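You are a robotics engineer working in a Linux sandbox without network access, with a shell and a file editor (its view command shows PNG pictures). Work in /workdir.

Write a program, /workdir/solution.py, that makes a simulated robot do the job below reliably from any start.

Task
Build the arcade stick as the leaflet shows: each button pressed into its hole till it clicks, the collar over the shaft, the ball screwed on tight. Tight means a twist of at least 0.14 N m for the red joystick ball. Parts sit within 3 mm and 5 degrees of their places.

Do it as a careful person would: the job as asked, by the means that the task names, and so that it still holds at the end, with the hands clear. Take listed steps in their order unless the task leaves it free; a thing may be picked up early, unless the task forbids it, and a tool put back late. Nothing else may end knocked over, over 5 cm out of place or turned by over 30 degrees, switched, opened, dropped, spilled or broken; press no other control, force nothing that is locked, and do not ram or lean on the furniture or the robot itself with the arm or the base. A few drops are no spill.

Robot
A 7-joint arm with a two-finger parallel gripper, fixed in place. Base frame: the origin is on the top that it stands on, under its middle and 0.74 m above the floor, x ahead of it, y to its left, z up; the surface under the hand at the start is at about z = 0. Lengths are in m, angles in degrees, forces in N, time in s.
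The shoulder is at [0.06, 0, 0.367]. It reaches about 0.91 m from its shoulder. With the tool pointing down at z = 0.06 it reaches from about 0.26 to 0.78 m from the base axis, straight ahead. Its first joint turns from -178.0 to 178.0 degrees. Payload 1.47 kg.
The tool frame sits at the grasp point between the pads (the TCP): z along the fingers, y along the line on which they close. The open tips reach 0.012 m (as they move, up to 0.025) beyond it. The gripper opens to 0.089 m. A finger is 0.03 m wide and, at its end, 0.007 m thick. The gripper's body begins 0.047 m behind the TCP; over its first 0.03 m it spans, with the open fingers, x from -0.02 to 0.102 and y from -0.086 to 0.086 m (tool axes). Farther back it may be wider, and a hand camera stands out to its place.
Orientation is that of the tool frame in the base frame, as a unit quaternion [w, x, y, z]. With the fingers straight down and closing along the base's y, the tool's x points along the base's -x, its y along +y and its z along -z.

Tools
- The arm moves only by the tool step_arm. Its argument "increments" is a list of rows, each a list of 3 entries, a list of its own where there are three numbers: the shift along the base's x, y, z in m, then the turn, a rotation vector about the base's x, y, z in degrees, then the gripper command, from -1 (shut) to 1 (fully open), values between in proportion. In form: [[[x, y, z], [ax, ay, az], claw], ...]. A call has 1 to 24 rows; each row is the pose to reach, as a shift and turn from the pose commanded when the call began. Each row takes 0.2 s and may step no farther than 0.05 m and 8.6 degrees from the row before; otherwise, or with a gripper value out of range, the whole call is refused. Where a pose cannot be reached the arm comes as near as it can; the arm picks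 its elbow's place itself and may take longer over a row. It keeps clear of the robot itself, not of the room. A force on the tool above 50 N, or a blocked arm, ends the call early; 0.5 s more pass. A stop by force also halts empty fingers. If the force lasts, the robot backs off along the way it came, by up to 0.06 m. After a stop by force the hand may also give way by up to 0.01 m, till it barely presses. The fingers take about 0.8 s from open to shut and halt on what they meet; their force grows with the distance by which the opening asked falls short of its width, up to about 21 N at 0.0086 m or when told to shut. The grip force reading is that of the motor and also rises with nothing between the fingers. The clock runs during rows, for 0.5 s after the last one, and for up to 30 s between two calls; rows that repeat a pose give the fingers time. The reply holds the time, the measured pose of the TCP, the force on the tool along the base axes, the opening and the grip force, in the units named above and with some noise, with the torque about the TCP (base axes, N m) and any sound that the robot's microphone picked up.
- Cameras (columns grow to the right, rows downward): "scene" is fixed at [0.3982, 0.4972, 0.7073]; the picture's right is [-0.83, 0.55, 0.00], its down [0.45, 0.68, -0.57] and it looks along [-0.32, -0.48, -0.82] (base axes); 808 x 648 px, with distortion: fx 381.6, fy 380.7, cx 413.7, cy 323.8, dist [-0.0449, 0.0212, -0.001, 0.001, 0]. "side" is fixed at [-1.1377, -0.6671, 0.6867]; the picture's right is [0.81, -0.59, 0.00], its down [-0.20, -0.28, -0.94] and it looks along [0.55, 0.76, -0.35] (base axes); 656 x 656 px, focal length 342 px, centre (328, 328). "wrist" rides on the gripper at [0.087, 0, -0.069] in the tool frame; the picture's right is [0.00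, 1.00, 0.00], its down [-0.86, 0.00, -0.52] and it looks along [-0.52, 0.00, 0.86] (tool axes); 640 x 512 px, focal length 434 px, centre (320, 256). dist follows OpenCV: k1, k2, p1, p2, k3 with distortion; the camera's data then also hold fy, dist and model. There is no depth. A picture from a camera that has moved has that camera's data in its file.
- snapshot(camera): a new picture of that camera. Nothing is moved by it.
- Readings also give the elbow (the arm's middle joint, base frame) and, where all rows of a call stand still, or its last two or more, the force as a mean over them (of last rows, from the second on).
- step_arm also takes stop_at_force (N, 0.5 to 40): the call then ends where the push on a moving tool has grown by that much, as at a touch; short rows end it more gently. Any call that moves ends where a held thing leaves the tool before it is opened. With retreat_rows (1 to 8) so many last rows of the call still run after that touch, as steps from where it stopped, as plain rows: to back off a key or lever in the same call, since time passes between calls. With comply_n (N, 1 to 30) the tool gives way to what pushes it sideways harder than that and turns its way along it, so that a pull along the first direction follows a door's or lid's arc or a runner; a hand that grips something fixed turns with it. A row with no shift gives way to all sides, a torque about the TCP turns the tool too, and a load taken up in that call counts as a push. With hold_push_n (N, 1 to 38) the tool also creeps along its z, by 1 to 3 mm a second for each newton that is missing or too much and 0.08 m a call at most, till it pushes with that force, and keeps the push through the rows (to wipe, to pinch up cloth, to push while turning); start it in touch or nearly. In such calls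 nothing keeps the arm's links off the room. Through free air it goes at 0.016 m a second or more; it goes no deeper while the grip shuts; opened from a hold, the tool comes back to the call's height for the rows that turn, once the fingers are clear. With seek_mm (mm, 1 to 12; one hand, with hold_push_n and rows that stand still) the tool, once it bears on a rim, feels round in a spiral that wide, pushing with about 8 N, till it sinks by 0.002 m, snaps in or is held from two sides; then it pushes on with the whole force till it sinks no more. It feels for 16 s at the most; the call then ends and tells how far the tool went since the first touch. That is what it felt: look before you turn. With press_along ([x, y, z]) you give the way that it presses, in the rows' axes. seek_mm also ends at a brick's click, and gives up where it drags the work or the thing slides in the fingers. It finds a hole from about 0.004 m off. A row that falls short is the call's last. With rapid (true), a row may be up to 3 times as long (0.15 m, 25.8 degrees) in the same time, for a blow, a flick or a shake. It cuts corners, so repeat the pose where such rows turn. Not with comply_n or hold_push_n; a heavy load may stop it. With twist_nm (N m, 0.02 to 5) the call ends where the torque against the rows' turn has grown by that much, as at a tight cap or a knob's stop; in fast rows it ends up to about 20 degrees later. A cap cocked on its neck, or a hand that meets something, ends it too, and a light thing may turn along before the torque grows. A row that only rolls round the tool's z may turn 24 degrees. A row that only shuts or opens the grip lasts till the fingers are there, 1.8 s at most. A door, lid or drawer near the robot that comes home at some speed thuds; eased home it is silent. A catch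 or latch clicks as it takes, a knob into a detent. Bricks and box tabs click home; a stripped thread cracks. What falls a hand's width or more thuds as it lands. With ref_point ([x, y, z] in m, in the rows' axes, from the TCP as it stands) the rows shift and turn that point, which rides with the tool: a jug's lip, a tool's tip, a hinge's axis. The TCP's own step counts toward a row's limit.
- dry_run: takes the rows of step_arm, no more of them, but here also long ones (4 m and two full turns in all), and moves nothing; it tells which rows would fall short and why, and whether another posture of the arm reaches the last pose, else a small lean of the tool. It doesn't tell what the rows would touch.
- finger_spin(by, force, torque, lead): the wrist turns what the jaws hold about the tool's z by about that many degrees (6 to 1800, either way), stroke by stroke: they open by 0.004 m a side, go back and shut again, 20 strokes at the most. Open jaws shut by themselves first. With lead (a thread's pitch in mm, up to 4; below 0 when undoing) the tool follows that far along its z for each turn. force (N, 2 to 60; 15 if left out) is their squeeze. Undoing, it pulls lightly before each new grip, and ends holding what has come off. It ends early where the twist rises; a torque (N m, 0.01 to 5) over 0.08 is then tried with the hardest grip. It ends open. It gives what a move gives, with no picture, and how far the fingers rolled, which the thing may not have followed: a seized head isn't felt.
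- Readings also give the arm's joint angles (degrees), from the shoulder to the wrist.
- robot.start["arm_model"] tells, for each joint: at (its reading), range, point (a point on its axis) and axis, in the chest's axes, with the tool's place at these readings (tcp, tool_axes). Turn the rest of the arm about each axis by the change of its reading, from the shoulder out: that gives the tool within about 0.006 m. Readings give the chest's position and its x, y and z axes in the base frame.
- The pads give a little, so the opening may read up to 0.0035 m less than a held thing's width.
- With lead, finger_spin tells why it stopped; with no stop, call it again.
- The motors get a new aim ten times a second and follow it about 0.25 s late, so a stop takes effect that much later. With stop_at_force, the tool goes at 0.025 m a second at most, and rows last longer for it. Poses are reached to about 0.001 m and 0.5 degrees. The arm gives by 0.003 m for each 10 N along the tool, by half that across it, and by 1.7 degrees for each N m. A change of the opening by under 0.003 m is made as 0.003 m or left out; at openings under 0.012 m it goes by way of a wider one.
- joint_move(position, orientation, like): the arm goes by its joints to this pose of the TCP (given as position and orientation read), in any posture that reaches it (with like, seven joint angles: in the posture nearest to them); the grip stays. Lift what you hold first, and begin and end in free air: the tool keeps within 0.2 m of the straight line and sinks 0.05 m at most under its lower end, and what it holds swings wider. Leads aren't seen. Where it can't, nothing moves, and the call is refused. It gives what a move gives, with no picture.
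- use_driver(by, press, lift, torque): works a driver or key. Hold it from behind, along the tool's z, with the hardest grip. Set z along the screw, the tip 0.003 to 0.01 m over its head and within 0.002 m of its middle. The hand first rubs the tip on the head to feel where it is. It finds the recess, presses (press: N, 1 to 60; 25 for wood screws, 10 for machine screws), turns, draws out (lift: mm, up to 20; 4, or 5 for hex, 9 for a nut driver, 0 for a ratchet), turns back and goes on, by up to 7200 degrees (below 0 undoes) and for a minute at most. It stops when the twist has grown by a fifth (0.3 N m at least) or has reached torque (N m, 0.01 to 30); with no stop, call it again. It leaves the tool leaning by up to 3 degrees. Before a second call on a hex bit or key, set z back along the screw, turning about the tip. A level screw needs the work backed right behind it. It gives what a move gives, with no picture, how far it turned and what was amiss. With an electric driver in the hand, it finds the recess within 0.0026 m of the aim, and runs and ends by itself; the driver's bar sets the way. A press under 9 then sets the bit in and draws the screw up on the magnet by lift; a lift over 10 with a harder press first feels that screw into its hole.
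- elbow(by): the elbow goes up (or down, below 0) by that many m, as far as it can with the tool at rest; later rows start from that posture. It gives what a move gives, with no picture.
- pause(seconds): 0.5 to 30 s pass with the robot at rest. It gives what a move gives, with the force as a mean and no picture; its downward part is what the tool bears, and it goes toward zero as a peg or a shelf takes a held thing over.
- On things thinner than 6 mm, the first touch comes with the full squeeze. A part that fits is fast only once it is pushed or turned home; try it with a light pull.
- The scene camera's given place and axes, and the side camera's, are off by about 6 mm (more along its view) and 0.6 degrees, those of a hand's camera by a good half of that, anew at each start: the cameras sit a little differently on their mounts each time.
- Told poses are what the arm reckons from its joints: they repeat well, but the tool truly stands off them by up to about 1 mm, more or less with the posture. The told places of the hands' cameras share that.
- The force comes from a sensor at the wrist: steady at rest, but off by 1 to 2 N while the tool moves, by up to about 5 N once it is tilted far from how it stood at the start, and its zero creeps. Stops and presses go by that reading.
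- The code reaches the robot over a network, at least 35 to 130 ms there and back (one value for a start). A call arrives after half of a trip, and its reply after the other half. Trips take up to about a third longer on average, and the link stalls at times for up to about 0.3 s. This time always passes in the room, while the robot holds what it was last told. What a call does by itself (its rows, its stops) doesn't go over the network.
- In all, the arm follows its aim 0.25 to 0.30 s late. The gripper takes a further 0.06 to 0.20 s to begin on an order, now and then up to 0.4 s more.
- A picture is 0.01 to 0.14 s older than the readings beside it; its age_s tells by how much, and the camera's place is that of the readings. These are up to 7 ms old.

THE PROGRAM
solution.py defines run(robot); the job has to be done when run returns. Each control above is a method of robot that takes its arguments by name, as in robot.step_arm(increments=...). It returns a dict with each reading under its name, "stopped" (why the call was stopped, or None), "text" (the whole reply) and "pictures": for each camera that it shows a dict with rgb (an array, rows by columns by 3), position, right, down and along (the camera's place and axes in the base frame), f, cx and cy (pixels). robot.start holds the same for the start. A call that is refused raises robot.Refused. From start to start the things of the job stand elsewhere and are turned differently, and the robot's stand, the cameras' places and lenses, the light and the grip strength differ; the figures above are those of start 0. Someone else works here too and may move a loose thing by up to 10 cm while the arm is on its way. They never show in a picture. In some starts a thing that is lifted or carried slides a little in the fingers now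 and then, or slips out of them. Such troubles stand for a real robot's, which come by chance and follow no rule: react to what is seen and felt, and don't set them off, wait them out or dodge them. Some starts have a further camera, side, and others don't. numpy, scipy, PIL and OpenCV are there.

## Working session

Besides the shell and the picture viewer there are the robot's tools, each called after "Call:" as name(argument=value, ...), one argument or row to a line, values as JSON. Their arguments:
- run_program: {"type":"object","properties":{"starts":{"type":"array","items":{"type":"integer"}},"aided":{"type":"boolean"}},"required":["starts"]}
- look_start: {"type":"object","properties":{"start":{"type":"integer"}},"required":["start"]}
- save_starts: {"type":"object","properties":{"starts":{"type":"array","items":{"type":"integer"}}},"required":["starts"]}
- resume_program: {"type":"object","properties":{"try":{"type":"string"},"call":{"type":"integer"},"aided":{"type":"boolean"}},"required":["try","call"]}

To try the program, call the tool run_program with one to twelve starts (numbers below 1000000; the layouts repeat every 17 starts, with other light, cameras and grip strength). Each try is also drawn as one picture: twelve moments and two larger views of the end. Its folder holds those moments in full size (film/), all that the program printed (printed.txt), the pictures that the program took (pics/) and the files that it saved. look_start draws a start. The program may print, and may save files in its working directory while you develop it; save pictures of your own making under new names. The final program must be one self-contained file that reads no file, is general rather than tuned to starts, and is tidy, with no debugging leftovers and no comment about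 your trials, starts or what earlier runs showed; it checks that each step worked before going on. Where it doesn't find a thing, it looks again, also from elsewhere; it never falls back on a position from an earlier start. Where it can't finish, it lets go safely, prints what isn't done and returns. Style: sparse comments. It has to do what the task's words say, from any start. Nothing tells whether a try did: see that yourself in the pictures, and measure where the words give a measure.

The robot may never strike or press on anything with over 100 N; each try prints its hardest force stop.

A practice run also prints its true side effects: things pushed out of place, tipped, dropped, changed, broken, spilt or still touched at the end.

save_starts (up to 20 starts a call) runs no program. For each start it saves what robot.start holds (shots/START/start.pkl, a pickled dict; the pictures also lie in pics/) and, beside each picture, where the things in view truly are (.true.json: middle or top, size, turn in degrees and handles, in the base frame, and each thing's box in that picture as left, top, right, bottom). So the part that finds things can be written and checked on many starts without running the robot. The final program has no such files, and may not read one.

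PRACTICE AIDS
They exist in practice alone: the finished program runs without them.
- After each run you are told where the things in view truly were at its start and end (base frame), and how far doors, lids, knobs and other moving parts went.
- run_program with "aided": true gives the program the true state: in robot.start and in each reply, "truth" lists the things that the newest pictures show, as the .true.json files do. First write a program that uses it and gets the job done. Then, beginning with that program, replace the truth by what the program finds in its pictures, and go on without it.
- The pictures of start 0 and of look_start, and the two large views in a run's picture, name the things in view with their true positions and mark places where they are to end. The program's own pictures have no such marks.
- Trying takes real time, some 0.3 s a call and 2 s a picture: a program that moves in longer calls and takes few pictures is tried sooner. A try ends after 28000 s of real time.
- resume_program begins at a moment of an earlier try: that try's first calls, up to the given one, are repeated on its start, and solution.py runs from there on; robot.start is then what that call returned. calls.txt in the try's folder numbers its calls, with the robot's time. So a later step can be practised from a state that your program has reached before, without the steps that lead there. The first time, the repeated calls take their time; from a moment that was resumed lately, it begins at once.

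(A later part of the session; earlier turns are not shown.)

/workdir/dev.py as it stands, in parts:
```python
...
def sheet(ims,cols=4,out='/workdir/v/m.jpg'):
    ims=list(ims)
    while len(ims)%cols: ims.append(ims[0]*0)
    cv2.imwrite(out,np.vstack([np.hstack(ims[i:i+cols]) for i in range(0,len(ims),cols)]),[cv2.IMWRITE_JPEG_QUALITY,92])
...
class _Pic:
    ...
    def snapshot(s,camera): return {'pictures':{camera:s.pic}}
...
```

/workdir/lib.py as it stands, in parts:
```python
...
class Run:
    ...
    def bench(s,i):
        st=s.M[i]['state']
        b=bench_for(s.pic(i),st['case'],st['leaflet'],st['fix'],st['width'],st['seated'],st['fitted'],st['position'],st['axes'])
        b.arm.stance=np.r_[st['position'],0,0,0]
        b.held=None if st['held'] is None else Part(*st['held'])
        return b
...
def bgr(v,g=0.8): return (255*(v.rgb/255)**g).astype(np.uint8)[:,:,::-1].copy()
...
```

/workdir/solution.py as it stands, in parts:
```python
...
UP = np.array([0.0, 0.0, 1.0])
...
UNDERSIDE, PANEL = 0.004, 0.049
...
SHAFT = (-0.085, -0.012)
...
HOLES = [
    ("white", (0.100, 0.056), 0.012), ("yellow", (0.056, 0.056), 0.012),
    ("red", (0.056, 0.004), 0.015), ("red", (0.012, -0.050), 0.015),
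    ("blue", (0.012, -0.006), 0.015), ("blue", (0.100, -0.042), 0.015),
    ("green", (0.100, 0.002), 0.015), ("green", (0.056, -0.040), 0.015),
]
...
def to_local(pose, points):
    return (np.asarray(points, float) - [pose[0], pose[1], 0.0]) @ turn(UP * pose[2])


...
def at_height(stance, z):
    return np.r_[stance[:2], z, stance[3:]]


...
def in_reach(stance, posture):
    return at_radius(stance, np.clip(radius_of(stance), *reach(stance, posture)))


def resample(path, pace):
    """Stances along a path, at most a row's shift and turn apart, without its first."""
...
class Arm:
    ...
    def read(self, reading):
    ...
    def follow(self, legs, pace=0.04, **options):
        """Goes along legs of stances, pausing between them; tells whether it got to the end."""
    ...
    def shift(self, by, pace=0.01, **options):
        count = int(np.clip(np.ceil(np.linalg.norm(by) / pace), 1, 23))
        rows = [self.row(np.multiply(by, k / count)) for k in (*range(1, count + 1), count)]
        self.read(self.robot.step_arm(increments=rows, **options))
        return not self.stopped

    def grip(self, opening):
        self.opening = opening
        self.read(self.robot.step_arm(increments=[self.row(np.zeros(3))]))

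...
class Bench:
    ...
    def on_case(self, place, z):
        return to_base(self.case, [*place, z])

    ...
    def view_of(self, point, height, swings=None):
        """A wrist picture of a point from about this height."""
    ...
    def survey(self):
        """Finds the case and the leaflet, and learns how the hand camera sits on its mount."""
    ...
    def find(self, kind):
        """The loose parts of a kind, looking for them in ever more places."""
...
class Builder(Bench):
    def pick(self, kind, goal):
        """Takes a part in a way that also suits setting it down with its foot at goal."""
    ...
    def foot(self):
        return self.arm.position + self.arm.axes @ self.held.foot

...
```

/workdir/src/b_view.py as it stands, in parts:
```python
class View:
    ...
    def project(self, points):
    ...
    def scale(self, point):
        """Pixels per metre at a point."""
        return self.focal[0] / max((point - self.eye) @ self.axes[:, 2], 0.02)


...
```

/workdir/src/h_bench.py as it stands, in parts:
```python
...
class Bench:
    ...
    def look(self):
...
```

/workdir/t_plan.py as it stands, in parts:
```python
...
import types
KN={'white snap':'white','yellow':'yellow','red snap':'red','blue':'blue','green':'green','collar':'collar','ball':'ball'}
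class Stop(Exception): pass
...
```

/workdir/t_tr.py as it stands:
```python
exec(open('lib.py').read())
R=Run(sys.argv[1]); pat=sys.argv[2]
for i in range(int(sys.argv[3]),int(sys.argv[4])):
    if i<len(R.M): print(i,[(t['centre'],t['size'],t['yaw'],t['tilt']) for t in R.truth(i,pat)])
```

View /workdir/v/m.jpg

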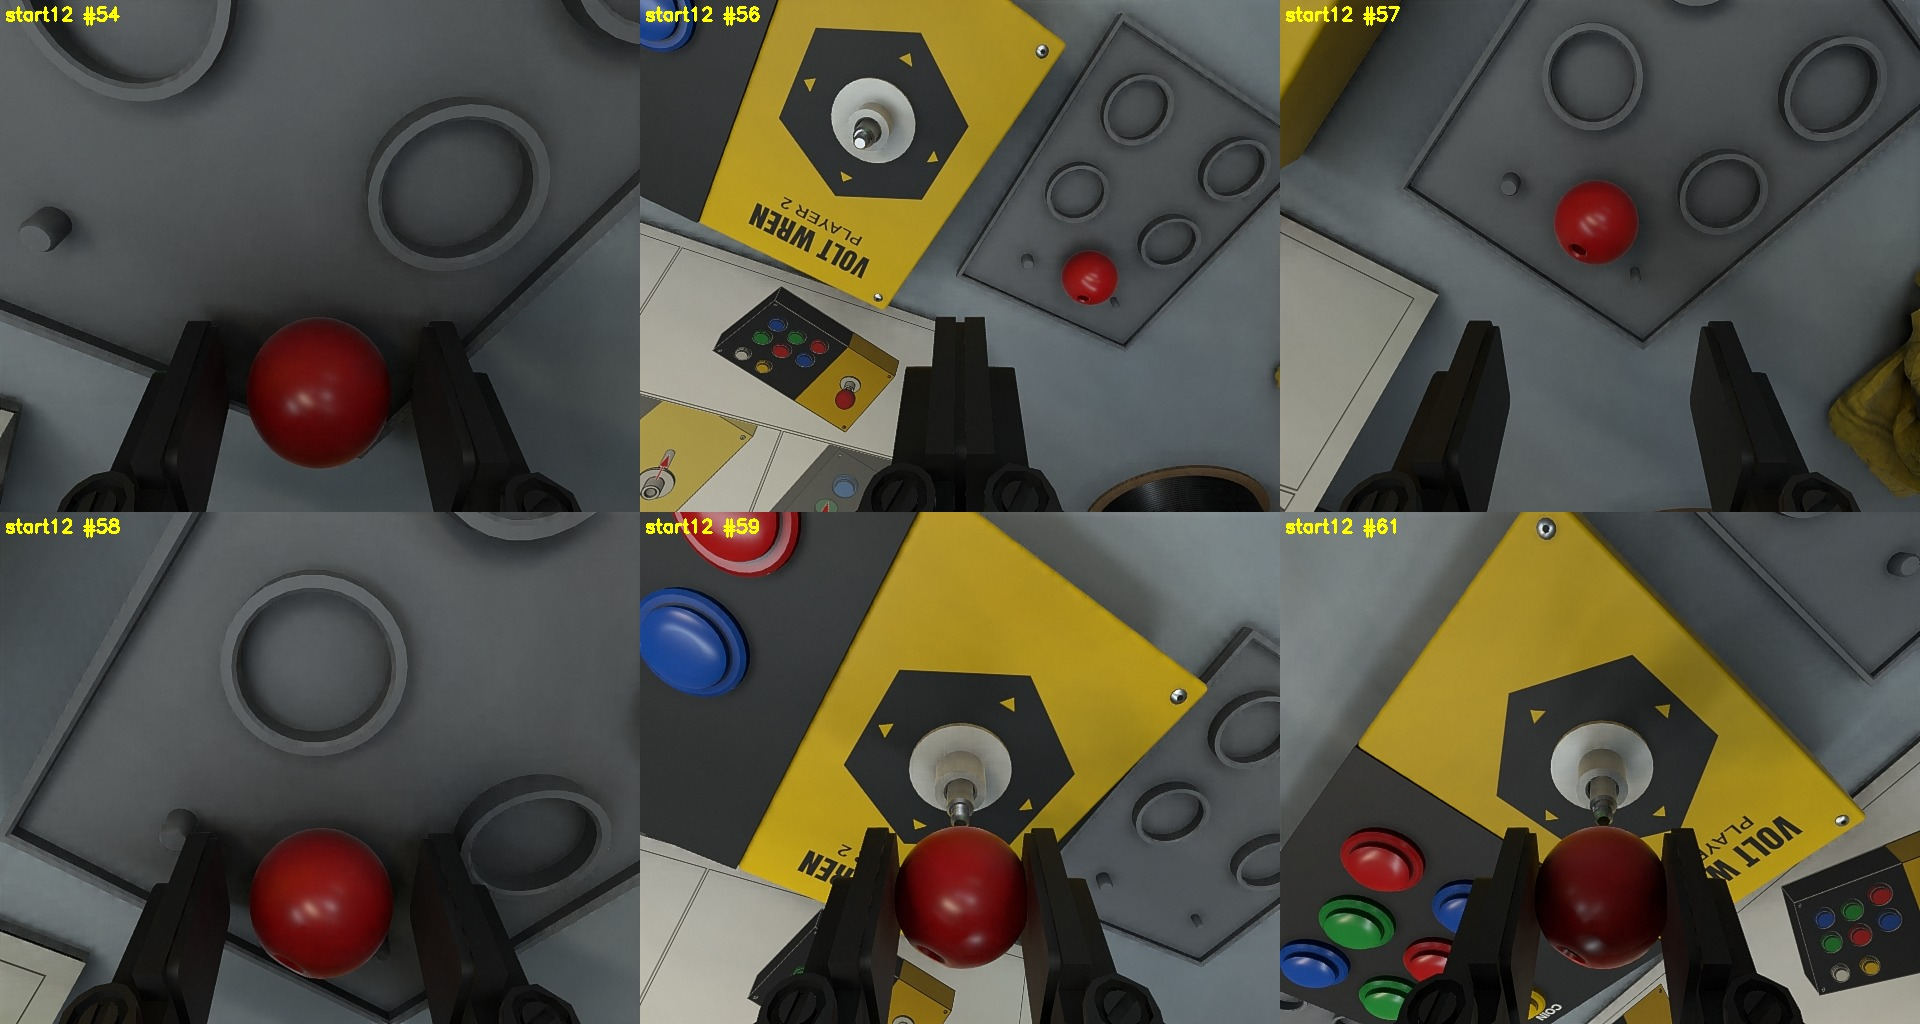

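```bash
cd /workdir && sed -n '296,345p;520,580p' runs/012_start14/trace.txt | cut -c1-210 | grep -v "fit_part.*0\.[0-6][0-9] ("; python3 t_tr.py 012_start14 blue 34 42;  python3 t_tr.py 012_start14 ball 60 70
```

```text
142 step_ 15  t=192.5 [317.6 439.8 119.3] F [ 0.1 -0.3 -0.4] Tz -0.01 w=49.7 J [29, 67, 60, 79, 120, -68, -43]  
      stance [317.7 439.6  44.7] [-100.    0.    0.] r=0.510 best cost 0.24 room 0.098
143 snap wrist #35
      fit_part blue [317.7 439.1   5.3] [0. 0.] 1.00 (0.004, 0.004, 0.002, 0)
      fit_part blue [317.5 439.2   5. ] [0. 0.] 1.00 (0.004, 0.004, 0, 0)
144 step_ 3  t=194.0 [320.  437.1  71.9] F [-0.2 -0.3 -0.1] Tz 0.0 w=49.7 J [30, 70, 57, 79, 117, -64, -41]  
145 step_ 4 {'stop_at_force': 6} t=196.0 [317.4 439.8  44.7] F [-0.3 -0.1  0. ] Tz 0.01 w=49.7 J [31, 73, 56, 78, 115, -62, -41]  
146 snap wrist #36
      fit_part blue [317.3 439.5   5.4] [-0.  0.] 0.90 (0.004, 0.004, 0.002, 0)
      fit_part blue [317.1 439.6   5. ] [-0.  0.] 0.90 (0.004, 0.004, 0, 0)
147 step_ 2  t=197.3 [319.3 438.3  46.9] F [-0.1 -0.1 -0.3] Tz 0.0 w=49.7 J [31, 73, 56, 77, 115, -62, -42]  
148 step_ 1  t=198.7 [319.3 438.3  46.7] F [-0.2 -0.2 -0.2] Tz 0.0 w=33.7 J [31, 73, 56, 77, 115, -62, -42]  
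149 step_ 4  t=200.2 [319.  437.7  62.2] F [-0.1  0.  -0.5] Tz -0.01 w=33.7 J [30, 72, 57, 78, 116, -63, -42]  
>> hover (0.012, -0.006) 0.049
>> approach 0.1334996050244885
151 step_ 18  t=203.0 [306.7 258.4 133.1] F [-0.5 -0.6  0.7] Tz 0.0 w=0.0 J [-2, 42, 65, 125, 126, -48, -28] stopped in row 11: the held thing left the tool; the commanded pose is now the measured on ['heard: t
!! approach the hand didn't get there (stopped in row 11: the held thing left the tool; the commanded pose is now the measured one)
!! hover the hand didn't get there (stopped in row 11: the held thing left the tool; the commanded pose is now the measured one)
>> recover
152 step_ 3  t=204.2 [306.6 258.7 152.9] F [-0.2 -0.1 -0.2] Tz -0.01 w=0.0 J [-4, 40, 68, 124, 129, -51, -30]  
>> approach 0.14
154 step_ 6  t=206.2 [295.9  99.1 139.7] F [-0.1 -0.1  0. ] Tz 0.0 w=0.0 J [-40, 22, 76, 146, 138, -35, -27]  
      stance [296.1  99.5 140. ] [-105.    0.    0.] r=0.256 best cost 0.03 room 0.112
155 snap wrist #37
>> seen_at blue (0.012, -0.006)
      fit_case (1, array([303.1, 110.7]), np.float64(263.61), None, 0.83)
>> pick blue
>> find blue
>> approach 0.19
157 step_ 6  t=208.6 [307.5 256.2 192.4] F [-0.4 -0.3  0. ] Tz 0.0 w=0.0 J [-9, 37, 73, 122, 134, -55, -30]  
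      stance [306.7 258.4 190. ] [-105.    0.    0.] r=0.357 best cost 0.04 room 0.135
158 snap wrist #38
>> scan
      fit_part collar [372.4 366.1   7.1] [ 0. -0.] 1.00 (0.006, 0.006, 0.003, 0)
      fit_part ball [373.6 447.9  -2.1] [0. 0.] 1.00 (0.006, 0.006, 0.003, 0)
      fit_part blue [364.2 295.9  -0.4] [ 0. -0.] 1.00 (0.006, 0.006, 0.003, 0)
>> approach 0.12
160 step_ 11  t=212.8 [366.5 293.8 122.4] F [-0.4 -0.1  0. ] Tz 0.01 w=50.0 J [12, 44, 46, 105, 138, -48, 25]  
      stance [364.2 295.9  39.1] [-170.    0.    0.] r=0.424 best cost 0.15 room 0.063
161 snap wrist #39
      fit_part blue [364.2 296.4  -0.2] [0. 0.] 1.00 (0.004, 0.004, 0.002, 0)
      fit_part blue [364.1 296.3  -0. ] [0. 0.] 1.00 (0.004, 0.004, 0, 0)
162 step_ 3  t=214.4 [363.2 294.7  66.9] F [-0.5  0.2  0.1] Tz 0.0 w=50.0 J [16, 49, 40, 106, 133, -42, 29]  
163 step_ 4 {'stop_at_force': 6} t=216.3 [364.2 295.7  39.8] F [-0.2  0.1  0.1] Tz 0.0 w=50.0 J [19, 52, 38, 105, 130, -40, 32]  
164 snap wrist #40
      fit_part blue [364.3 296.    0.5] [0. 0.] 1.00 (0.004, 0.004, 0.002, 0)
      fit_part blue [364.6 296.4   0. ] [ 0. -0.] 0.95 (0.004, 0.004, 0, 0)
165 step_ 2  t=217.6 [364.3 295.5  42. ] F [-0.3  0.1 -0.2] Tz 0.0 w=50.0 J [18, 52, 38, 105, 131, -40, 31]  
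166 step_ 1  t=218.8 [364.3 295.5  41.9] F [-0.2  0.1  0. ] Tz 0.0 w=33.1 J [18, 52, 38, 105, 131, -40, 31]  
167 step_ 4  t=220.3 [364.1 295.4  57.3] F [-0.3 -0.2 -0.3] Tz 0.0 w=33.1 J [17, 50, 40, 105, 132, -42, 30]  
>> approach 0.12
247 step_ 8  t=323.4 [372.3 446.5 121.7] F [-0.4 -0.4 -0.6] Tz 0.01 w=50.8 J [35, 68, 48, 60, 131, -69, 55]  
      stance [373.6 447.9  30.9] [-210.    0.    0.] r=0.547 best cost 0.50 room 0.081
248 snap wrist #59
      fit_part ball [374.8 440.    1.7] [0. 0.] 1.00 (0.004, 0.004, 0.002, 0)
      fit_part ball [375.7 440.2   0. ] [0. 0.] 1.00 (0.004, 0.004, 0, 0)
249 step_ 3  t=324.9 [374.6 439.6  67.1] F [-0.5 -0.2 -0.1] Tz 0.0 w=50.8 J [35, 72, 46, 61, 129, -64, 56]  
250 step_ 5 {'stop_at_force': 6} t=327.1 [375.6 440.3  32.6] F [-0.4 -0.1  0. ] Tz 0.01 w=50.8 J [36, 76, 45, 59, 127, -62, 56]  
251 snap wrist #60
      fit_part ball [372.3 439.3   5.6] [0. 0.] 0.90 (0.004, 0.004, 0.002, 0)
      fit_part ball [372.8 439.4   5. ] [0. 0.] 0.98 (0.004, 0.004, 0, 0)
252 step_ 2  t=328.4 [372.4 437.8  40.9] F [-0.3 -0.1 -0.1] Tz 0.0 w=50.8 J [35, 74, 45, 62, 128, -61, 57]  
253 step_ 1  t=329.7 [372.4 438.   41. ] F [-0.2 -0.3 -0.2] Tz 0.0 w=34.4 J [35, 74, 45, 62, 128, -61, 56]  
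254 step_ 4  t=331.1 [372.3 438.4  56.2] F [-0.2  0.  -0.4] Tz -0.01 w=34.4 J [35, 73, 46, 63, 128, -62, 56]  
>> start_thread
>> hover (-0.085, -0.012) 0.083 1.5707963267948966
>> approach 0.12699993406632926
256 step_ 14  t=333.4 [349.  360.3 127. ] F [-0.6 -0.1 -0.2] Tz 0.01 w=0.0 J [18, 53, 52, 95, 130, -57, 48] stopped in row 7: the held thing left the tool; the commanded pose is now the measured one 
!! approach the hand didn't get there (stopped in row 7: the held thing left the tool; the commanded pose is now the measured one)
!! hover the hand didn't get there (stopped in row 7: the held thing left the tool; the commanded pose is now the measured one)
!! start_thread the hand didn't get there (stopped in row 7: the held thing left the tool; the commanded pose is now the measured one)
>> recover
257 step_ 3  t=334.6 [348.3 360.3 147. ] F [-0.4  0.  -0.3] Tz 0.0 w=0.0 J [18, 51, 54, 95, 132, -59, 47]  
>> approach 0.172
259 step_ 6  t=336.6 [300.9 196.9 171.7] F [-0.5  0.1  0. ] Tz 0.01 w=0.0 J [-13, 22, 64, 132, 148, -42, 49]  
      stance [301.1 196.9 172. ] [-195.    0.    0.] r=0.311 best cost 0.05 room 0.126
260 snap wrist #61
>> seen_at ball (-0.085, -0.012)
      fit_case (1, array([303.2, 111. ]), np.float64(263.58), None, 0.74)
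      search_case (array([303., 111.]), 264, 0.96)
      fit_case (1, array([303.2, 111. ]), np.float64(263.58), None, 0.74)
>> pick ball
>> find ball
>> approach 0.19
262 step_ 6  t=339.4 [348.2 359.  192.9] F [-0.3 -0.2 -0.2] Tz 0.0 w=0.0 J [16, 47, 56, 93, 136, -63, 48]  
      stance [349.  360.3 190. ] [-195.    0.    0.] r=0.462 best cost 0.04 room 0.148
263 snap wrist #62
>> scan
      fit_part ball [369.3 428.   -1.6] [0. 0.] 1.00 (0.006, 0.006, 0.003, 0)
>> approach 0.12
265 step_ 4  t=342.1 [368.8 426.8 121.7] F [-0.7  0.3 -0.2] Tz 0.0 w=50.4 J [31, 65, 50, 70, 130, -66, 48]  
      stance [369.3 428.   31.4] [-200.    0.    0.] r=0.528 best cost 0.34 room 0.070
266 snap wrist #63
      fit_part ball [367.6 425.2   1.8] [0. 0.] 1.00 (0.004, 0.004, 0.002, 0)
      fit_part ball [368.4 425.6   0. ] [0. 0.] 1.00 (0.004, 0.004, 0, 0)
267 step_ 3  t=343.6 [367.3 423.9  67.3] F [-0.6  0.1  0.1] Tz -0.01 w=50.4 J [31, 69, 47, 70, 127, -61, 50]  
268 step_ 5 {'stop_at_force': 6} t=345.8 [368.7 425.7  33.1] F [-0.5 -0.1  0.1] Tz 0.01 w=50.4 J [33, 73, 46, 68, 126, -59, 50]  
269 snap wrist #64
      fit_part ball [366.2 424.4   4.8] [ 0. -0.] 0.87 (0.004, 0.004, 0.002, 0)
      fit_part ball [366.2 424.4   4.8] [ 0. -0.] 0.87 (0.004, 0.004, 0.002, 0)
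      fit_part ball [366.3 424.4   4.7] [ 0. -0.] 0.93 (0.004, 0.004, 0.002, 0)
      fit_part ball [366.1 424.4   5. ] [ 0. -0.] 0.87 (0.004, 0.004, 0, 0)
270 step_ 2  t=347.2 [365.9 422.3  40.8] F [-0.4  0.   0. ] Tz 0.0 w=50.4 J [32, 71, 46, 71, 126, -58, 51]  
271 step_ 1  t=349.1 [365.7 422.3  40.6] F [-0.5  0.   0. ] Tz 0.0 w=34.0 J [32, 71, 46, 71, 126, -58, 51]  
272 step_ 4  t=350.5 [365.  422.8  56.2] F [-0.3  0.1 -0.4] Tz 0.0 w=34.0 J [31, 69, 47, 72, 127, -59, 51]  
>> start_thread
>> hover (-0.085, -0.012) 0.083 1.5707963267948966
>> approach 0.12699887843628827
274 step_ 14  t=354.1 [301.2 196.9 126.7] F [-0.5  0.4 -0.2] Tz 0.0 w=34.0 J [-12, 33, 65, 135, 130, -41, 21]  
      stance [301.  196.8 116. ] [-150.    -0.1   -0.4] r=0.311 best cost 0.00 room 0.094
275 snap wrist #65
34 [([0.251, 0.015, 0.044], [0.034, 0.034, 0.031], -141.0, 0), ([0.318, 0.439, 0.02], [0.034, 0.034, 0.031], -90.0, 0)]
35 [([0.251, 0.016, 0.042], [0.034, 0.034, 0.031], -141.0, 0), ([0.318, 0.439, 0.02], [0.034, 0.034, 0.031], -90.0, 0)]
36 [([0.251, 0.016, 0.042], [0.034, 0.034, 0.031], -141.0, 0), ([0.318, 0.439, 0.02], [0.034, 0.034, 0.031], -90.0, 0)]
37 [([0.251, 0.016, 0.042], [0.034, 0.034, 0.031], -141.0, 0), ([0.365, 0.296, 0.015], [0.034, 0.034, 0.031], 112.0, 0)]
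38 [([0.251, 0.016, 0.042], [0.034, 0.034, 0.031], -141.0, 0), ([0.365, 0.296, 0.015], [0.034, 0.034, 0.031], 112.0, 0)]
39 [([0.251, 0.016, 0.042], [0.034, 0.034, 0.031], -141.0, 0), ([0.365, 0.296, 0.015], [0.034, 0.034, 0.031], 112.0, 0)]
40 [([0.251, 0.016, 0.042], [0.034, 0.034, 0.031], -141.0, 0), ([0.365, 0.296, 0.015], [0.034, 0.034, 0.031], 112.0, 0)]
41 [([0.251, 0.016, 0.042], [0.034, 0.034, 0.031], -141.0, 0), ([0.295, 0.099, 0.107], [0.034, 0.034, 0.031], 90.0, 1)]
60 [([0.373, 0.439, 0.022], [0.035, 0.035, 0.034], -90.0, 0)]
61 [([0.366, 0.424, 0.022], [0.035, 0.035, 0.034], -77.0, 0)]
62 [([0.366, 0.424, 0.022], [0.035, 0.035, 0.034], -77.0, 0)]
63 [([0.366, 0.424, 0.022], [0.035, 0.035, 0.034], -77.0, 0)]
64 [([0.366, 0.424, 0.022], [0.035, 0.035, 0.034], -77.0, 0)]
65 [([0.301, 0.198, 0.108], [0.035, 0.035, 0.034], -42.0, 0)]
66 [([0.301, 0.197, 0.104], [0.035, 0.035, 0.034], -41.0, 0)]
67 [([0.302, 0.195, 0.098], [0.035, 0.035, 0.034], -130.0, 0)]
68 [([0.302, 0.195, 0.092], [0.035, 0.035, 0.034], -35.0, 0)]
```

```bash
cd /workdir && cp solution.py /workdir/sol_012.py && mkdir -p exp && cat > exp/drop.py <<'E'


def run(robot):
    b = Builder(robot)
    b.survey()
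    arm = b.arm
    rng = np.random.default_rng(int(abs(b.case[0]) * 1e4))
    NAME = {'white': 'white snap', 'red': 'red snap'}
    order = [('white', 0), ('yellow', 1), ('red', 2), ('red', 3), ('blue', 4), ('blue', 5), ('green', 6), ('green', 7), ('collar', None), ('ball', None)]
    for kind in dict(order):
        b.find(kind)
    stock = list(b.parts)
    for kind, i in order:
        try:
            goal = b.on_case(SHAFT if i is None else HOLES[i][1], PANEL)
            b.parts = [p for p in stock]
            if not any(p.kind == kind for p in stock):
                continue
            b.pick(kind, goal)
            stock = [p for p in stock if np.linalg.norm((p.foot - arm.position)[:2]) > 0.025]
            end = np.r_[goal[:2], 0.094 + b.held.foot[2], arm.stance[3:]]
            end = in_reach(end, arm.posture)
            arm.follow([[in_reach(at_height(arm.stance, end[2]), arm.posture)]], 0.028)
            path = resample([arm.stance, end], 0.028)[:22]
            rows = arm.rows(path, arm.position, arm.axes)
            k = int(rng.integers(0, max(1, len(rows) - 1)))
            for r in rows[k:]:
                r[2] = 0.2
            arm.opening = 0.0534
            arm.read(robot.step_arm(increments=rows))
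            b.held = None
            arm.read(robot.pause(seconds=3))
            T = robot.snapshot(camera='scene')['truth'] + robot.snapshot(camera='wrist')['truth']
            T = [t for t in T if NAME.get(kind, kind) in t['name'] and ('snap' in t['name'] or kind in ('ball', 'collar'))]
            T = [t for t in T if all(np.linalg.norm(np.array(t['centre'][:2]) - p.foot[:2]) > 0.005 for p in stock)]
            t = min(T, key=lambda t: np.linalg.norm(np.array(t['centre'][:2]) - path[min(k + 1, len(path) - 1)][:2]))
            c = np.array(t['centre'])
            print(kind, 'row', k, 'of', len(rows), 'from', np.round(to_local(b.case, path[min(k + 1, len(path) - 1)][:3])[:2], 3), 'to', np.round(to_local(b.case, c), 3), 'tilt', t['tilt'], 'pic', len(_meta))
            b.view_of(c, 0.19)
            if t['tilt'] > 3:
                b.view_of(c, max(c[2] + 0.1, 0.125))
        except Exception as e:
            print(kind, 'failed', repr(e)[:100])
            b.held = None
            arm.grip(0.06)
            arm.shift(0.03 * UP)
E
cat > mk.sh <<'E'
#!/bin/bash
cd /workdir; cat src/[a-y]_*.py exp/$1.py src/z_trace.py > solution.py; python3 -c "import ast;ast.parse(open('solution.py').read())"
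E
chmod +x mk.sh; ./mk.sh drop
```

```text
(no output)
```

Call:
run_program(
  starts=[1,6,7,10,13,16],
  aided=true,
)

```text
start 1: the program ran to its end; ended at 236 s after 192 calls; force stops 0; side effects: none; picture: runs/013_start1/film.png
truly, at the start (base frame, m): arcade stick case middle [0.299, -0.219, 0.041], turned -130.0 degrees; white dust collar middle [0.465, -0.064, 0.013], turned -133.0 degrees; red joystick ball middle [0.514, -0.012, 0.022], turned -133.0 degrees; large red snap-in button middle [0.435, 0.064, 0.02], turned -133.0 degrees; large blue snap-in button middle [0.425, -0.026, 0.02], turned -133.0 degrees; large green snap-in button middle [0.089, -0.315, 0.02], turned -137.0 degrees; large red snap-in button middle [0.385, 0.012, 0.02], turned -133.0 degrees; large blue snap-in button middle [0.474, 0.026, 0.02], turned -133.0 degrees; large green snap-in button middle [0.036, -0.364, 0.02], turned -137.0 degrees; small yellow snap-in button middle [0.134, -0.399, 0.02], turned -57.0 degrees; small white snap-in button middle [0.074, -0.405, 0.02], turned -137.0 degrees; stick parts tray middle [0.45, 0.0, 0.007], turned -133.0 degrees; yellow t-shirt middle [0.613, 0.189, 0.032], its own corners (two of the hem, then the upper outer ends) [[0.665, 0.248, 0.001], [0.62, 0.191, 0.001], [0.508, 0.224, 0.001], [0.706, 0.174, 0.001]], the middle of its top edge [0.537, 0.146, 0.005], 20% lying open
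truly, at the end (base frame, m): arcade stick case middle [0.299, -0.219, 0.041], turned -130.0 degrees; white dust collar middle [0.492, -0.117, 0.012], turned -96.0 degrees; red joystick ball middle [0.499, -0.026, 0.022], turned -137.0 degrees; large red snap-in button middle [0.425, 0.019, 0.021], turned 161.0 degrees; large blue snap-in button middle [0.389, -0.078, 0.015], turned -10.0 degrees; large green snap-in button middle [0.196, -0.305, 0.064], turned -127.0 degrees; large red snap-in button middle [0.37, -0.042, 0.019], turned 72.0 degrees; large blue snap-in button middle [0.474, 0.026, 0.02], turned -133.0 degrees; large green snap-in button middle [0.124, -0.322, 0.022], turned 23.0 degrees; small yellow snap-in button middle [0.046, -0.469, 0.013], turned -46.0 degrees; small white snap-in button middle [0.109, -0.457, 0.018], turned 161.0 degrees; stick parts tray middle [0.45, 0.0, 0.007], turned -133.0 degrees; yellow t-shirt middle [0.613, 0.189, 0.032], its own corners (two of the hem, then the upper outer ends) [[0.665, 0.248, 0.001], [0.62, 0.191, 0.001], [0.508, 0.224, 0.001], [0.706, 0.174, 0.001]], the middle of its top edge [0.537, 0.146, 0.005], 20% lying open; arcade stick leaflet middle [0.5, -0.336, 0.133], turned -135.0 degrees; yellow filament spool middle [0.835, 0.015, 0.09], turned -150.0 degrees; black filament spool middle [0.838, 0.018, 0.03], turned -110.0 degrees
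white row 1 of 8 from [ 0.2 -0. ] to [0.3 0.  0. ] tilt 83 pic 12
yellow row 0 of 8 from [0.2 0. ] to [ 0.4 -0.   0. ] tilt 83 pic 18
red row 3 of 11 from [-0.1 -0. ] to [-0.2 -0.1  0. ] tilt 137 pic 24
red row 0 of 12 from [-0.2 -0.1] to [-0.3 -0.1  0. ] tilt 83 pic 30
blue row 2 of 9 from [-0.1 -0. ] to [-0.2 -0.   0. ] tilt 0 pic 36
blue failed Setback('the fingers met something')
green row 4 of 6 from [0.1 0. ] to [ 0.1 -0.   0.1] tilt 0 pic 42
green row 4 of 9 from [ 0.1 -0.1] to [ 0.1 -0.   0.1] tilt 0 pic 47
collar row 3 of 6 from [-0.1 -0. ] to [-0.2  0.1  0. ] tilt 127 pic 52
ball row 0 of 8 from [-0.2  0. ] to [-0.3  0.   0. ] tilt 0 pic 58
real 475 s, cpu 25 s

start 6: the program ran to its end; ended at 242 s after 206 calls; force stops 0; side effects: none; picture: runs/013_start6/film.png
truly, at the start (base frame, m): arcade stick case middle [0.263, 0.177, 0.041], turned -83.0 degrees; white dust collar middle [0.321, 0.386, 0.013], turned -91.0 degrees; red joystick ball middle [0.322, 0.458, 0.022], turned -91.0 degrees; large red snap-in button middle [0.212, 0.46, 0.02], turned -91.0 degrees; large blue snap-in button middle [0.266, 0.387, 0.02], turned -91.0 degrees; large green snap-in button middle [0.212, -0.081, 0.02], turned -81.0 degrees; large red snap-in button middle [0.211, 0.388, 0.02], turned -91.0 degrees; large blue snap-in button middle [0.267, 0.459, 0.02], turned -91.0 degrees; large green snap-in button middle [0.223, -0.152, 0.02], turned -81.0 degrees; small yellow snap-in button middle [0.296, -0.056, 0.02], turned -80.0 degrees; small white snap-in button middle [0.315, -0.133, 0.02], turned 88.0 degrees; stick parts tray middle [0.266, 0.423, 0.007], turned -91.0 degrees; yellow t-shirt middle [0.249, 0.667, 0.032],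 its own corners (two of the hem, then the upper outer ends) [[0.245, 0.746, 0.001], [0.253, 0.674, 0.001], [0.151, 0.618, 0.001], [0.326, 0.722, 0.001]], the middle of its top edge [0.227, 0.583, 0.005], 20% lying open
truly, at the end (base frame, m): arcade stick case middle [0.263, 0.177, 0.041], turned -83.0 degrees; white dust collar middle [0.251, 0.333, 0.02], turned 78.0 degrees; red joystick ball middle [0.309, 0.398, 0.022], turned -105.0 degrees; large red snap-in button middle [0.193, 0.335, 0.015], turned 66.0 degrees; large blue snap-in button middle [0.271, 0.219, 0.065], turned -112.0 degrees; large green snap-in button middle [0.24, 0.057, 0.064], turned 12.0 degrees; large red snap-in button middle [0.23, 0.291, 0.065], turned -156.0 degrees; large blue snap-in button middle [0.227, 0.334, 0.016], turned -15.0 degrees; large green snap-in button middle [0.223, -0.152, 0.02], turned -81.0 degrees; small yellow snap-in button middle [0.313, -0.126, 0.018], turned 26.0 degrees; small white snap-in button middle [0.286, 0.022, 0.017], turned 26.0 degrees; stick parts tray middle [0.266, 0.423, 0.007], turned -91.0 degrees; yellow t-shirt middle [0.249, 0.667, 0.032], its own corners (two of the hem, then the upper outer ends) [[0.245, 0.746, 0.001], [0.253, 0.674, 0.001], [0.151, 0.618, 0.001], [0.326, 0.722, 0.001]], the middle of its top edge [0.227, 0.583, 0.005], 20% lying open; arcade stick leaflet middle [0.512, 0.181, 0.133], turned -92.0 degrees
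white row 4 of 8 from [0.2 0. ] to [0.2 0.  0. ] tilt 138 pic 12
yellow row 0 of 7 from [0.2 0. ] to [0.3 0.  0. ] tilt 83 pic 18
red row 4 of 10 from [-0.1 -0. ] to [-0.1 -0.   0.1] tilt 83 pic 24
red row 3 of 11 from [-0.2 -0. ] to [-0.2 -0.1  0. ] tilt 180 pic 30
blue row 7 of 9 from [ 0. -0.] to [-0.   0.   0.1] tilt 83 pic 36
blue row 3 of 14 from [-0.1  0. ] to [-0.2 -0.   0. ] tilt 83 pic 42
green failed Setback("the hand didn't get there (stopped in row 2: the arm was blocked (arm near the robot's body
green row 6 of 9 from [ 0.1 -0. ] to [ 0.1 -0.   0.1] tilt 79 pic 49
collar row 2 of 6 from [-0.1  0. ] to [-0.2  0.   0. ] tilt 71 pic 55
ball row 1 of 8 from [-0.2  0.1] to [-0.2  0.1  0. ] tilt 51 pic 61
real 465 s, cpu 26 s

start 7: the program ran to its end; ended at 259 s after 204 calls; force stops 0; side effects: none; picture: runs/013_start7/film.png
truly, at the start (base frame, m): arcade stick case middle [0.302, 0.041, 0.041], turned -95.0 degrees; white dust collar middle [0.327, 0.301, 0.013], turned -87.0 degrees; red joystick ball middle [0.324, 0.373, 0.022], turned -87.0 degrees; large red snap-in button middle [0.214, 0.368, 0.02], turned -87.0 degrees; large blue snap-in button middle [0.272, 0.298, 0.02], turned -87.0 degrees; large green snap-in button middle [0.223, -0.183, 0.02], turned -94.0 degrees; large red snap-in button middle [0.217, 0.296, 0.02], turned -87.0 degrees; large blue snap-in button middle [0.269, 0.37, 0.02], turned -87.0 degrees; large green snap-in button middle [0.218, -0.255, 0.02], turned -94.0 degrees; small yellow snap-in button middle [0.278, -0.187, 0.02], turned -94.0 degrees; small white snap-in button middle [0.287, -0.235, 0.02], turned 71.0 degrees; arcade stick leaflet middle [0.517, 0.128, 0.133],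 turned -91.0 degrees; stick parts tray middle [0.27, 0.334, 0.007], turned -87.0 degrees
truly, at the end (base frame, m): arcade stick case middle [0.302, 0.041, 0.041], turned -95.0 degrees; white dust collar middle [0.324, 0.277, 0.016], turned -85.0 degrees; red joystick ball middle [0.346, 0.307, 0.021], turned -115.0 degrees; large red snap-in button middle [0.217, 0.352, 0.027], turned -89.0 degrees; large blue snap-in button middle [0.289, 0.062, 0.064], turned -124.0 degrees; large green snap-in button middle [0.275, -0.126, 0.015], turned -104.0 degrees; large red snap-in button middle [0.245, 0.182, 0.064], turned -100.0 degrees; large blue snap-in button middle [0.26, 0.237, 0.015], turned -35.0 degrees; large green snap-in button middle [0.271, -0.049, 0.064], turned -46.0 degrees; small yellow snap-in button middle [0.315, -0.127, 0.013], turned -55.0 degrees; small white snap-in button middle [0.367, -0.124, 0.013], turned 122.0 degrees; stick parts tray middle [0.27, 0.334, 0.007], turned -87.0 degrees; arcade stick leaflet middle [0.517, 0.128, 0.133], turned -91.0 degrees; yellow t-shirt middle [0.249, 0.567, 0.032], its own corners (two of the hem, then the upper outer ends) [[0.244, 0.646, 0.001], [0.253, 0.574, 0.001], [0.151, 0.518, 0.001], [0.326, 0.622, 0.001]], the middle of its top edge [0.227, 0.483, 0.005], 20% lying open; yellow filament spool middle [0.53, 0.601, 0.09], turned -105.0 degrees; black filament spool middle [0.53, 0.605, 0.03], turned -65.0 degrees
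white row 1 of 7 from [0.2 0. ] to [0.2 0.1 0. ] tilt 84 pic 12
yellow row 3 of 7 from [0.1 0. ] to [0.2 0.  0. ] tilt 83 pic 18
red row 4 of 12 from [-0.1 -0.1] to [-0.1 -0.1  0.1] tilt 0 pic 24
red row 0 of 13 from [-0.3 -0.1] to [-0.3 -0.1  0. ] tilt 0 pic 29
blue row 8 of 10 from [ 0. -0.] to [-0.  -0.   0.1] tilt 0 pic 34
blue row 5 of 16 from [-0.1 -0. ] to [-0.2 -0.1  0. ] tilt 0 pic 39
green row 3 of 6 from [ 0.1 -0. ] to [ 0.2 -0.   0. ] tilt 180 pic 44
green row 7 of 9 from [ 0.1 -0. ] to [ 0.1 -0.   0.1] tilt 0 pic 50
collar row 0 of 7 from [-0.2 -0. ] to [-0.2  0.   0. ] tilt 8 pic 55
ball row 1 of 9 from [-0.2 -0. ] to [-0.3  0.   0. ] tilt 104 pic 61
real 514 s, cpu 28 s

start 10: the program ran to its end; ended at 258 s after 205 calls; force stops 0; side effects: none; picture: runs/013_start10/film.png
truly, at the start (base frame, m): arcade stick case middle [0.338, -0.148, 0.041], turned -137.0 degrees; white dust collar middle [0.547, 0.02, 0.013], turned -141.0 degrees; red joystick ball middle [0.602, 0.066, 0.022], turned -141.0 degrees; large red snap-in button middle [0.532, 0.151, 0.02], turned -141.0 degrees; large blue snap-in button middle [0.512, 0.063, 0.02], turned -141.0 degrees; large green snap-in button middle [0.146, -0.229, 0.02], turned -135.0 degrees; large red snap-in button middle [0.477, 0.105, 0.02], turned -141.0 degrees; large blue snap-in button middle [0.567, 0.108, 0.02], turned -141.0 degrees; large green snap-in button middle [0.095, -0.28, 0.02], turned -135.0 degrees; small yellow snap-in button middle [0.19, -0.297, 0.02], turned -96.0 degrees; small white snap-in button middle [0.17, -0.365, 0.02], turned -58.0 degrees; stick parts tray middle [0.539, 0.085, 0.007], turned -141.0 degrees; yellow t-shirt middle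 [0.683, 0.26, 0.032], its own corners (two of the hem, then the upper outer ends) [[0.736, 0.319, 0.001], [0.691, 0.262, 0.001], [0.579, 0.295, 0.001], [0.776, 0.244, 0.001]], the middle of its top edge [0.608, 0.217, 0.005], 20% lying open
truly, at the end (base frame, m): arcade stick case middle [0.338, -0.148, 0.041], turned -137.0 degrees; white dust collar middle [0.486, -0.024, 0.008], turned -121.0 degrees; red joystick ball middle [0.603, 0.066, 0.022], turned -139.0 degrees; large red snap-in button middle [0.441, -0.023, 0.016], turned -65.0 degrees; large blue snap-in button middle [0.397, 0.04, 0.015], turned -89.0 degrees; large green snap-in button middle [0.254, -0.219, 0.064], turned -116.0 degrees; large red snap-in button middle [0.362, -0.063, 0.064], turned -158.0 degrees; large blue snap-in button middle [0.571, 0.116, 0.024], turned 180.0 degrees; large green snap-in button middle [0.187, -0.239, 0.022], turned -119.0 degrees; small yellow snap-in button middle [0.285, -0.239, 0.062], turned -71.0 degrees; small white snap-in button middle [0.237, -0.383, 0.017], turned 49.0 degrees; stick parts tray middle [0.54, 0.085, 0.007], turned -141.0 degrees; yellow t-shirt middle [0.683, 0.26, 0.032], its own corners (two of the hem, then the upper outer ends) [[0.736, 0.319, 0.001], [0.691, 0.262, 0.001], [0.579, 0.295, 0.001], [0.776, 0.244, 0.001]], the middle of its top edge [0.608, 0.217, 0.005], 20% lying open; yellow filament spool middle [0.906, 0.086, 0.09], turned -150.0 degrees; black filament spool middle [0.909, 0.088, 0.03], turned -110.0 degrees; arcade stick leaflet middle [0.534, -0.269, 0.133], turned -136.0 degrees
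white row 2 of 7 from [0.2 0. ] to [0.2 0.1 0. ] tilt 148 pic 12
yellow row 4 of 6 from [0.1 0.1] to [0.1 0.  0.1] tilt 83 pic 18
red row 7 of 13 from [-0. -0.] to [-0.1 -0.   0.1] tilt 0 pic 24
red row 2 of 13 from [-0.2 -0.1] to [-0.2 -0.   0. ] tilt 84 pic 29
blue row 2 of 11 from [-0.2 -0. ] to [-0.2 -0.1  0. ] tilt 180 pic 35
blue row 0 of 16 from [-0.3 -0. ] to [-0.3 -0.   0. ] tilt 61 pic 41
green row 2 of 5 from [ 0.1 -0. ] to [ 0.1 -0.   0.1] tilt 0 pic 47
green row 2 of 8 from [ 0.2 -0.1] to [ 0.2 -0.   0. ] tilt 79 pic 52
collar row 1 of 7 from [-0.2  0. ] to [-0.2  0.   0. ] tilt 0 pic 58
ball row 0 of 10 from [-0.3  0. ] to [-0.3  0.   0. ] tilt 0 pic 63
real 509 s, cpu 26 s

start 13: the program ran to its end; ended at 244 s after 199 calls; force stops 0; side effects: none; picture: runs/013_start13/film.png
truly, at the start (base frame, m): arcade stick case middle [0.316, -0.137, 0.041], turned -134.0 degrees; white dust collar middle [0.477, 0.017, 0.013], turned -135.0 degrees; red joystick ball middle [0.528, 0.068, 0.022], turned -135.0 degrees; large red snap-in button middle [0.45, 0.146, 0.02], turned -135.0 degrees; large blue snap-in button middle [0.438, 0.056, 0.02], turned -135.0 degrees; large green snap-in button middle [0.086, -0.337, 0.02], turned -113.0 degrees; large red snap-in button middle [0.399, 0.095, 0.02], turned -135.0 degrees; large blue snap-in button middle [0.489, 0.107, 0.02], turned -135.0 degrees; large green snap-in button middle [0.125, -0.271, 0.02], turned -34.0 degrees; small yellow snap-in button middle [0.091, -0.236, 0.02], turned -125.0 degrees; small white snap-in button middle [0.049, -0.295, 0.02], turned -125.0 degrees; stick parts tray middle [0.463, 0.081, 0.007], turned -135.0 degrees; yellow t-shirt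 middle [0.613, 0.26, 0.032], its own corners (two of the hem, then the upper outer ends) [[0.665, 0.319, 0.001], [0.62, 0.262, 0.001], [0.508, 0.295, 0.001], [0.706, 0.244, 0.001]], the middle of its top edge [0.538, 0.216, 0.005], 20% lying open; arcade stick leaflet middle [0.489, -0.266, 0.133], turned -137.0 degrees
truly, at the end (base frame, m): arcade stick case middle [0.316, -0.137, 0.041], turned -134.0 degrees; white dust collar middle [0.273, 0.166, 0.012], turned -143.0 degrees; red joystick ball middle [0.458, -0.038, 0.016], turned -149.0 degrees; large red snap-in button middle [0.305, -0.093, 0.064], turned 124.0 degrees; large blue snap-in button middle [0.31, -0.133, 0.064], turned -175.0 degrees; large green snap-in button middle [0.085, -0.337, 0.02], turned -113.0 degrees; large red snap-in button middle [0.398, 0.093, 0.025], turned -154.0 degrees; large blue snap-in button middle [0.437, 0.055, 0.022], turned 78.0 degrees; large green snap-in button middle [0.102, -0.309, 0.021], turned -32.0 degrees; small yellow snap-in button middle [0.153, -0.208, 0.013], turned -121.0 degrees; small white snap-in button middle [0.078, -0.289, 0.02], turned -120.0 degrees; stick parts tray middle [0.463, 0.081, 0.007], turned -135.0 degrees; arcade stick leaflet middle [0.489, -0.266, 0.133], turned -137.0 degrees; yellow t-shirt middle [0.613, 0.26, 0.032], its own corners (two of the hem, then the upper outer ends) [[0.665, 0.319, 0.001], [0.62, 0.262, 0.001], [0.508, 0.295, 0.001], [0.706, 0.244, 0.001]], the middle of its top edge [0.538, 0.216, 0.005], 20% lying open; yellow filament spool middle [0.835, 0.085, 0.09], turned -150.0 degrees; black filament spool middle [0.838, 0.088, 0.03], turned -110.0 degrees
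white row 0 of 9 from [ 0.3 -0.1] to [ 0.3 -0.1  0. ] tilt 0 pic 12
yellow row 2 of 9 from [ 0.2 -0. ] to [ 0.2 -0.1  0. ] tilt 83 pic 17
red row 0 of 11 from [-0.2 -0.1] to [-0.2 -0.1  0. ] tilt 28 pic 23
red row 7 of 12 from [-0.1 -0.1] to [-0.  -0.   0.1] tilt 180 pic 29
blue row 6 of 9 from [-0. -0.] to [-0.  -0.   0.1] tilt 0 pic 35
blue row 5 of 15 from [-0.1 -0. ] to [-0.2 -0.   0. ] tilt 164 pic 40
green failed Setback('the fingers met something')
green row 2 of 7 from [ 0.1 -0. ] to [ 0.3 -0.   0. ] tilt 86 pic 47
collar row 2 of 5 from [-0.1 -0. ] to [-0.2 -0.   0. ] tilt 127 pic 53
ball row 4 of 8 from [-0.1 -0. ] to [-0.2  0.   0. ] tilt 104 pic 59
real 465 s, cpu 25 s

start 16: the program ran to its end; ended at 286 s after 216 calls; force stops 0; side effects: none; picture: runs/013_start16/film.png
truly, at the start (base frame, m): arcade stick case middle [0.442, 0.017, 0.041], turned -149.0 degrees; white dust collar middle [0.653, 0.123, 0.013], turned -135.0 degrees; red joystick ball middle [0.704, 0.174, 0.022], turned -135.0 degrees; large red snap-in button middle [0.627, 0.252, 0.02], turned -135.0 degrees; large blue snap-in button middle [0.615, 0.162, 0.02], turned -135.0 degrees; large green snap-in button middle [0.252, -0.123, 0.02], turned -135.0 degrees; large red snap-in button middle [0.576, 0.201, 0.02], turned -135.0 degrees; large blue snap-in button middle [0.665, 0.213, 0.02], turned -135.0 degrees; large green snap-in button middle [0.201, -0.174, 0.02], turned -135.0 degrees; small yellow snap-in button middle [0.287, -0.245, 0.02], turned 115.0 degrees; small white snap-in button middle [0.32, -0.189, 0.02], turned 118.0 degrees; stick parts tray middle [0.64, 0.187, 0.007], turned -135.0 degrees
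truly, at the end (base frame, m): arcade stick case middle [0.442, 0.017, 0.041], turned -149.0 degrees; white dust collar middle [0.591, 0.085, 0.008], turned 53.0 degrees; red joystick ball middle [0.637, 0.133, 0.022], turned -121.0 degrees; large red snap-in button middle [0.603, 0.47, 0.016], turned 31.0 degrees; large blue snap-in button middle [0.527, 0.093, 0.064], turned -132.0 degrees; large green snap-in button middle [0.372, 0.02, 0.058], turned -97.0 degrees; large red snap-in button middle [0.508, 0.122, 0.064], turned -131.0 degrees; large blue snap-in button middle [0.614, 0.22, 0.021], turned 165.0 degrees; large green snap-in button middle [0.278, -0.261, 0.021], turned -115.0 degrees; small yellow snap-in button middle [0.484, -0.136, 0.013], turned 8.0 degrees; small white snap-in button middle [0.216, -0.423, 0.013], turned -29.0 degrees; stick parts tray middle [0.64, 0.187, 0.007], turned -135.0 degrees; yellow t-shirt middle [0.789, 0.366, 0.032], its own corners (two of the hem, then the upper outer ends) [[0.842, 0.425, 0.001], [0.797, 0.368, 0.001], [0.685, 0.401, 0.001], [0.882, 0.35, 0.001]], the middle of its top edge [0.714, 0.322, 0.005], 20% lying open; arcade stick leaflet middle [0.637, -0.195, 0.133], turned -136.0 degrees; yellow filament spool middle [1.012, 0.191, 0.09], turned -150.0 degrees; black filament spool middle [1.015, 0.194, 0.03], turned -110.0 degrees
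white row 0 of 5 from [0.2 0.1] to [0.4 0.3 0. ] tilt 83 pic 13
yellow row 1 of 9 from [0.2 0.1] to [0.  0.2 0. ] tilt 83 pic 19
red row 4 of 11 from [-0.1 -0. ] to [-0.1 -0.1  0.1] tilt 0 pic 25
red row 0 of 11 from [-0.2 -0.1] to [-0.1 -0.1  0.1] tilt 0 pic 30
blue row 4 of 9 from [-0.1 -0. ] to [-0.1 -0.   0.1] tilt 0 pic 35
blue row 1 of 15 from [-0.2 -0. ] to [-0.3 -0.1  0. ] tilt 84 pic 40
green row 2 of 8 from [0.2 0. ] to [0.3 0.2 0. ] tilt 83 pic 46
green row 5 of 7 from [ 0.1 -0. ] to [ 0.1 -0.   0.1] tilt 17 pic 52
collar row 1 of 6 from [-0.2  0. ] to [-0.2  0.   0. ] tilt 180 pic 58
ball row 3 of 8 from [-0.2 -0. ] to [-0.2  0.   0. ] tilt 73 pic 64
real 553 s, cpu 29 s
```

```bash
cd /workdir && cat > mk_drop.py <<'E'
exec(open('lib.py').read())
import re
NAME = {'white': 'white snap', 'red': 'red snap'}
data=[]
for k in (1,6,7,10,13,16):
    name=f'013_start{k}'; R=Run(name)
    for l in open(R.dir+'/printed.txt'):
        m=re.match(r'(\w+) row .* tilt (\d+) pic (\d+)',l)
        if not m: continue
        kind,tilt,i=m[1],int(m[2]),int(m[3])
        for j in (i,i+1)[:1+(tilt>3)]:
            if j>=len(R.M) or R.M[j]['cam']!='wrist': continue
            T=[t for t in R.M[j]['truth'] if NAME.get(kind,kind) in t['name'] and ('snap' in t['name'] or kind in('ball','collar')) and abs(t['tilt']-tilt)<8]
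            if not T: print('none',name,j,kind); continue
            st=R.M[j]['state']
            t=min(T,key=lambda t:np.linalg.norm(np.array(t['centre'][:2])-st['position'][:2]))
            data.append((name,j,kind,t))
pickle.dump(data,open('drop.pkl','wb'))
ims=[]; Rs={}
for name,j,kind,t in data:
    if t['tilt']<3: continue
    R=Rs.setdefault(name,None) or Run(name); Rs[name]=R
    v=R.bench(j).look(); c=np.array(t['centre']); size=int(0.04*v.scale(c)); k=200/(2*size); u0=v.project(c)-size
    im=cv2.warpAffine(bgr(v,0.7),np.array([[k,0,-k*u0[0]],[0,k,-k*u0[1]]],float),(200,200),flags=cv2.INTER_CUBIC)
    cv2.putText(im,f'{name[9:]}#{j} {t["tilt"]}',(2,14),0,0.5,(0,255,255),1); ims.append(im)
print(len(ims)); sheet(ims,10)
E
python3 mk_drop.py
```

```text
78
```

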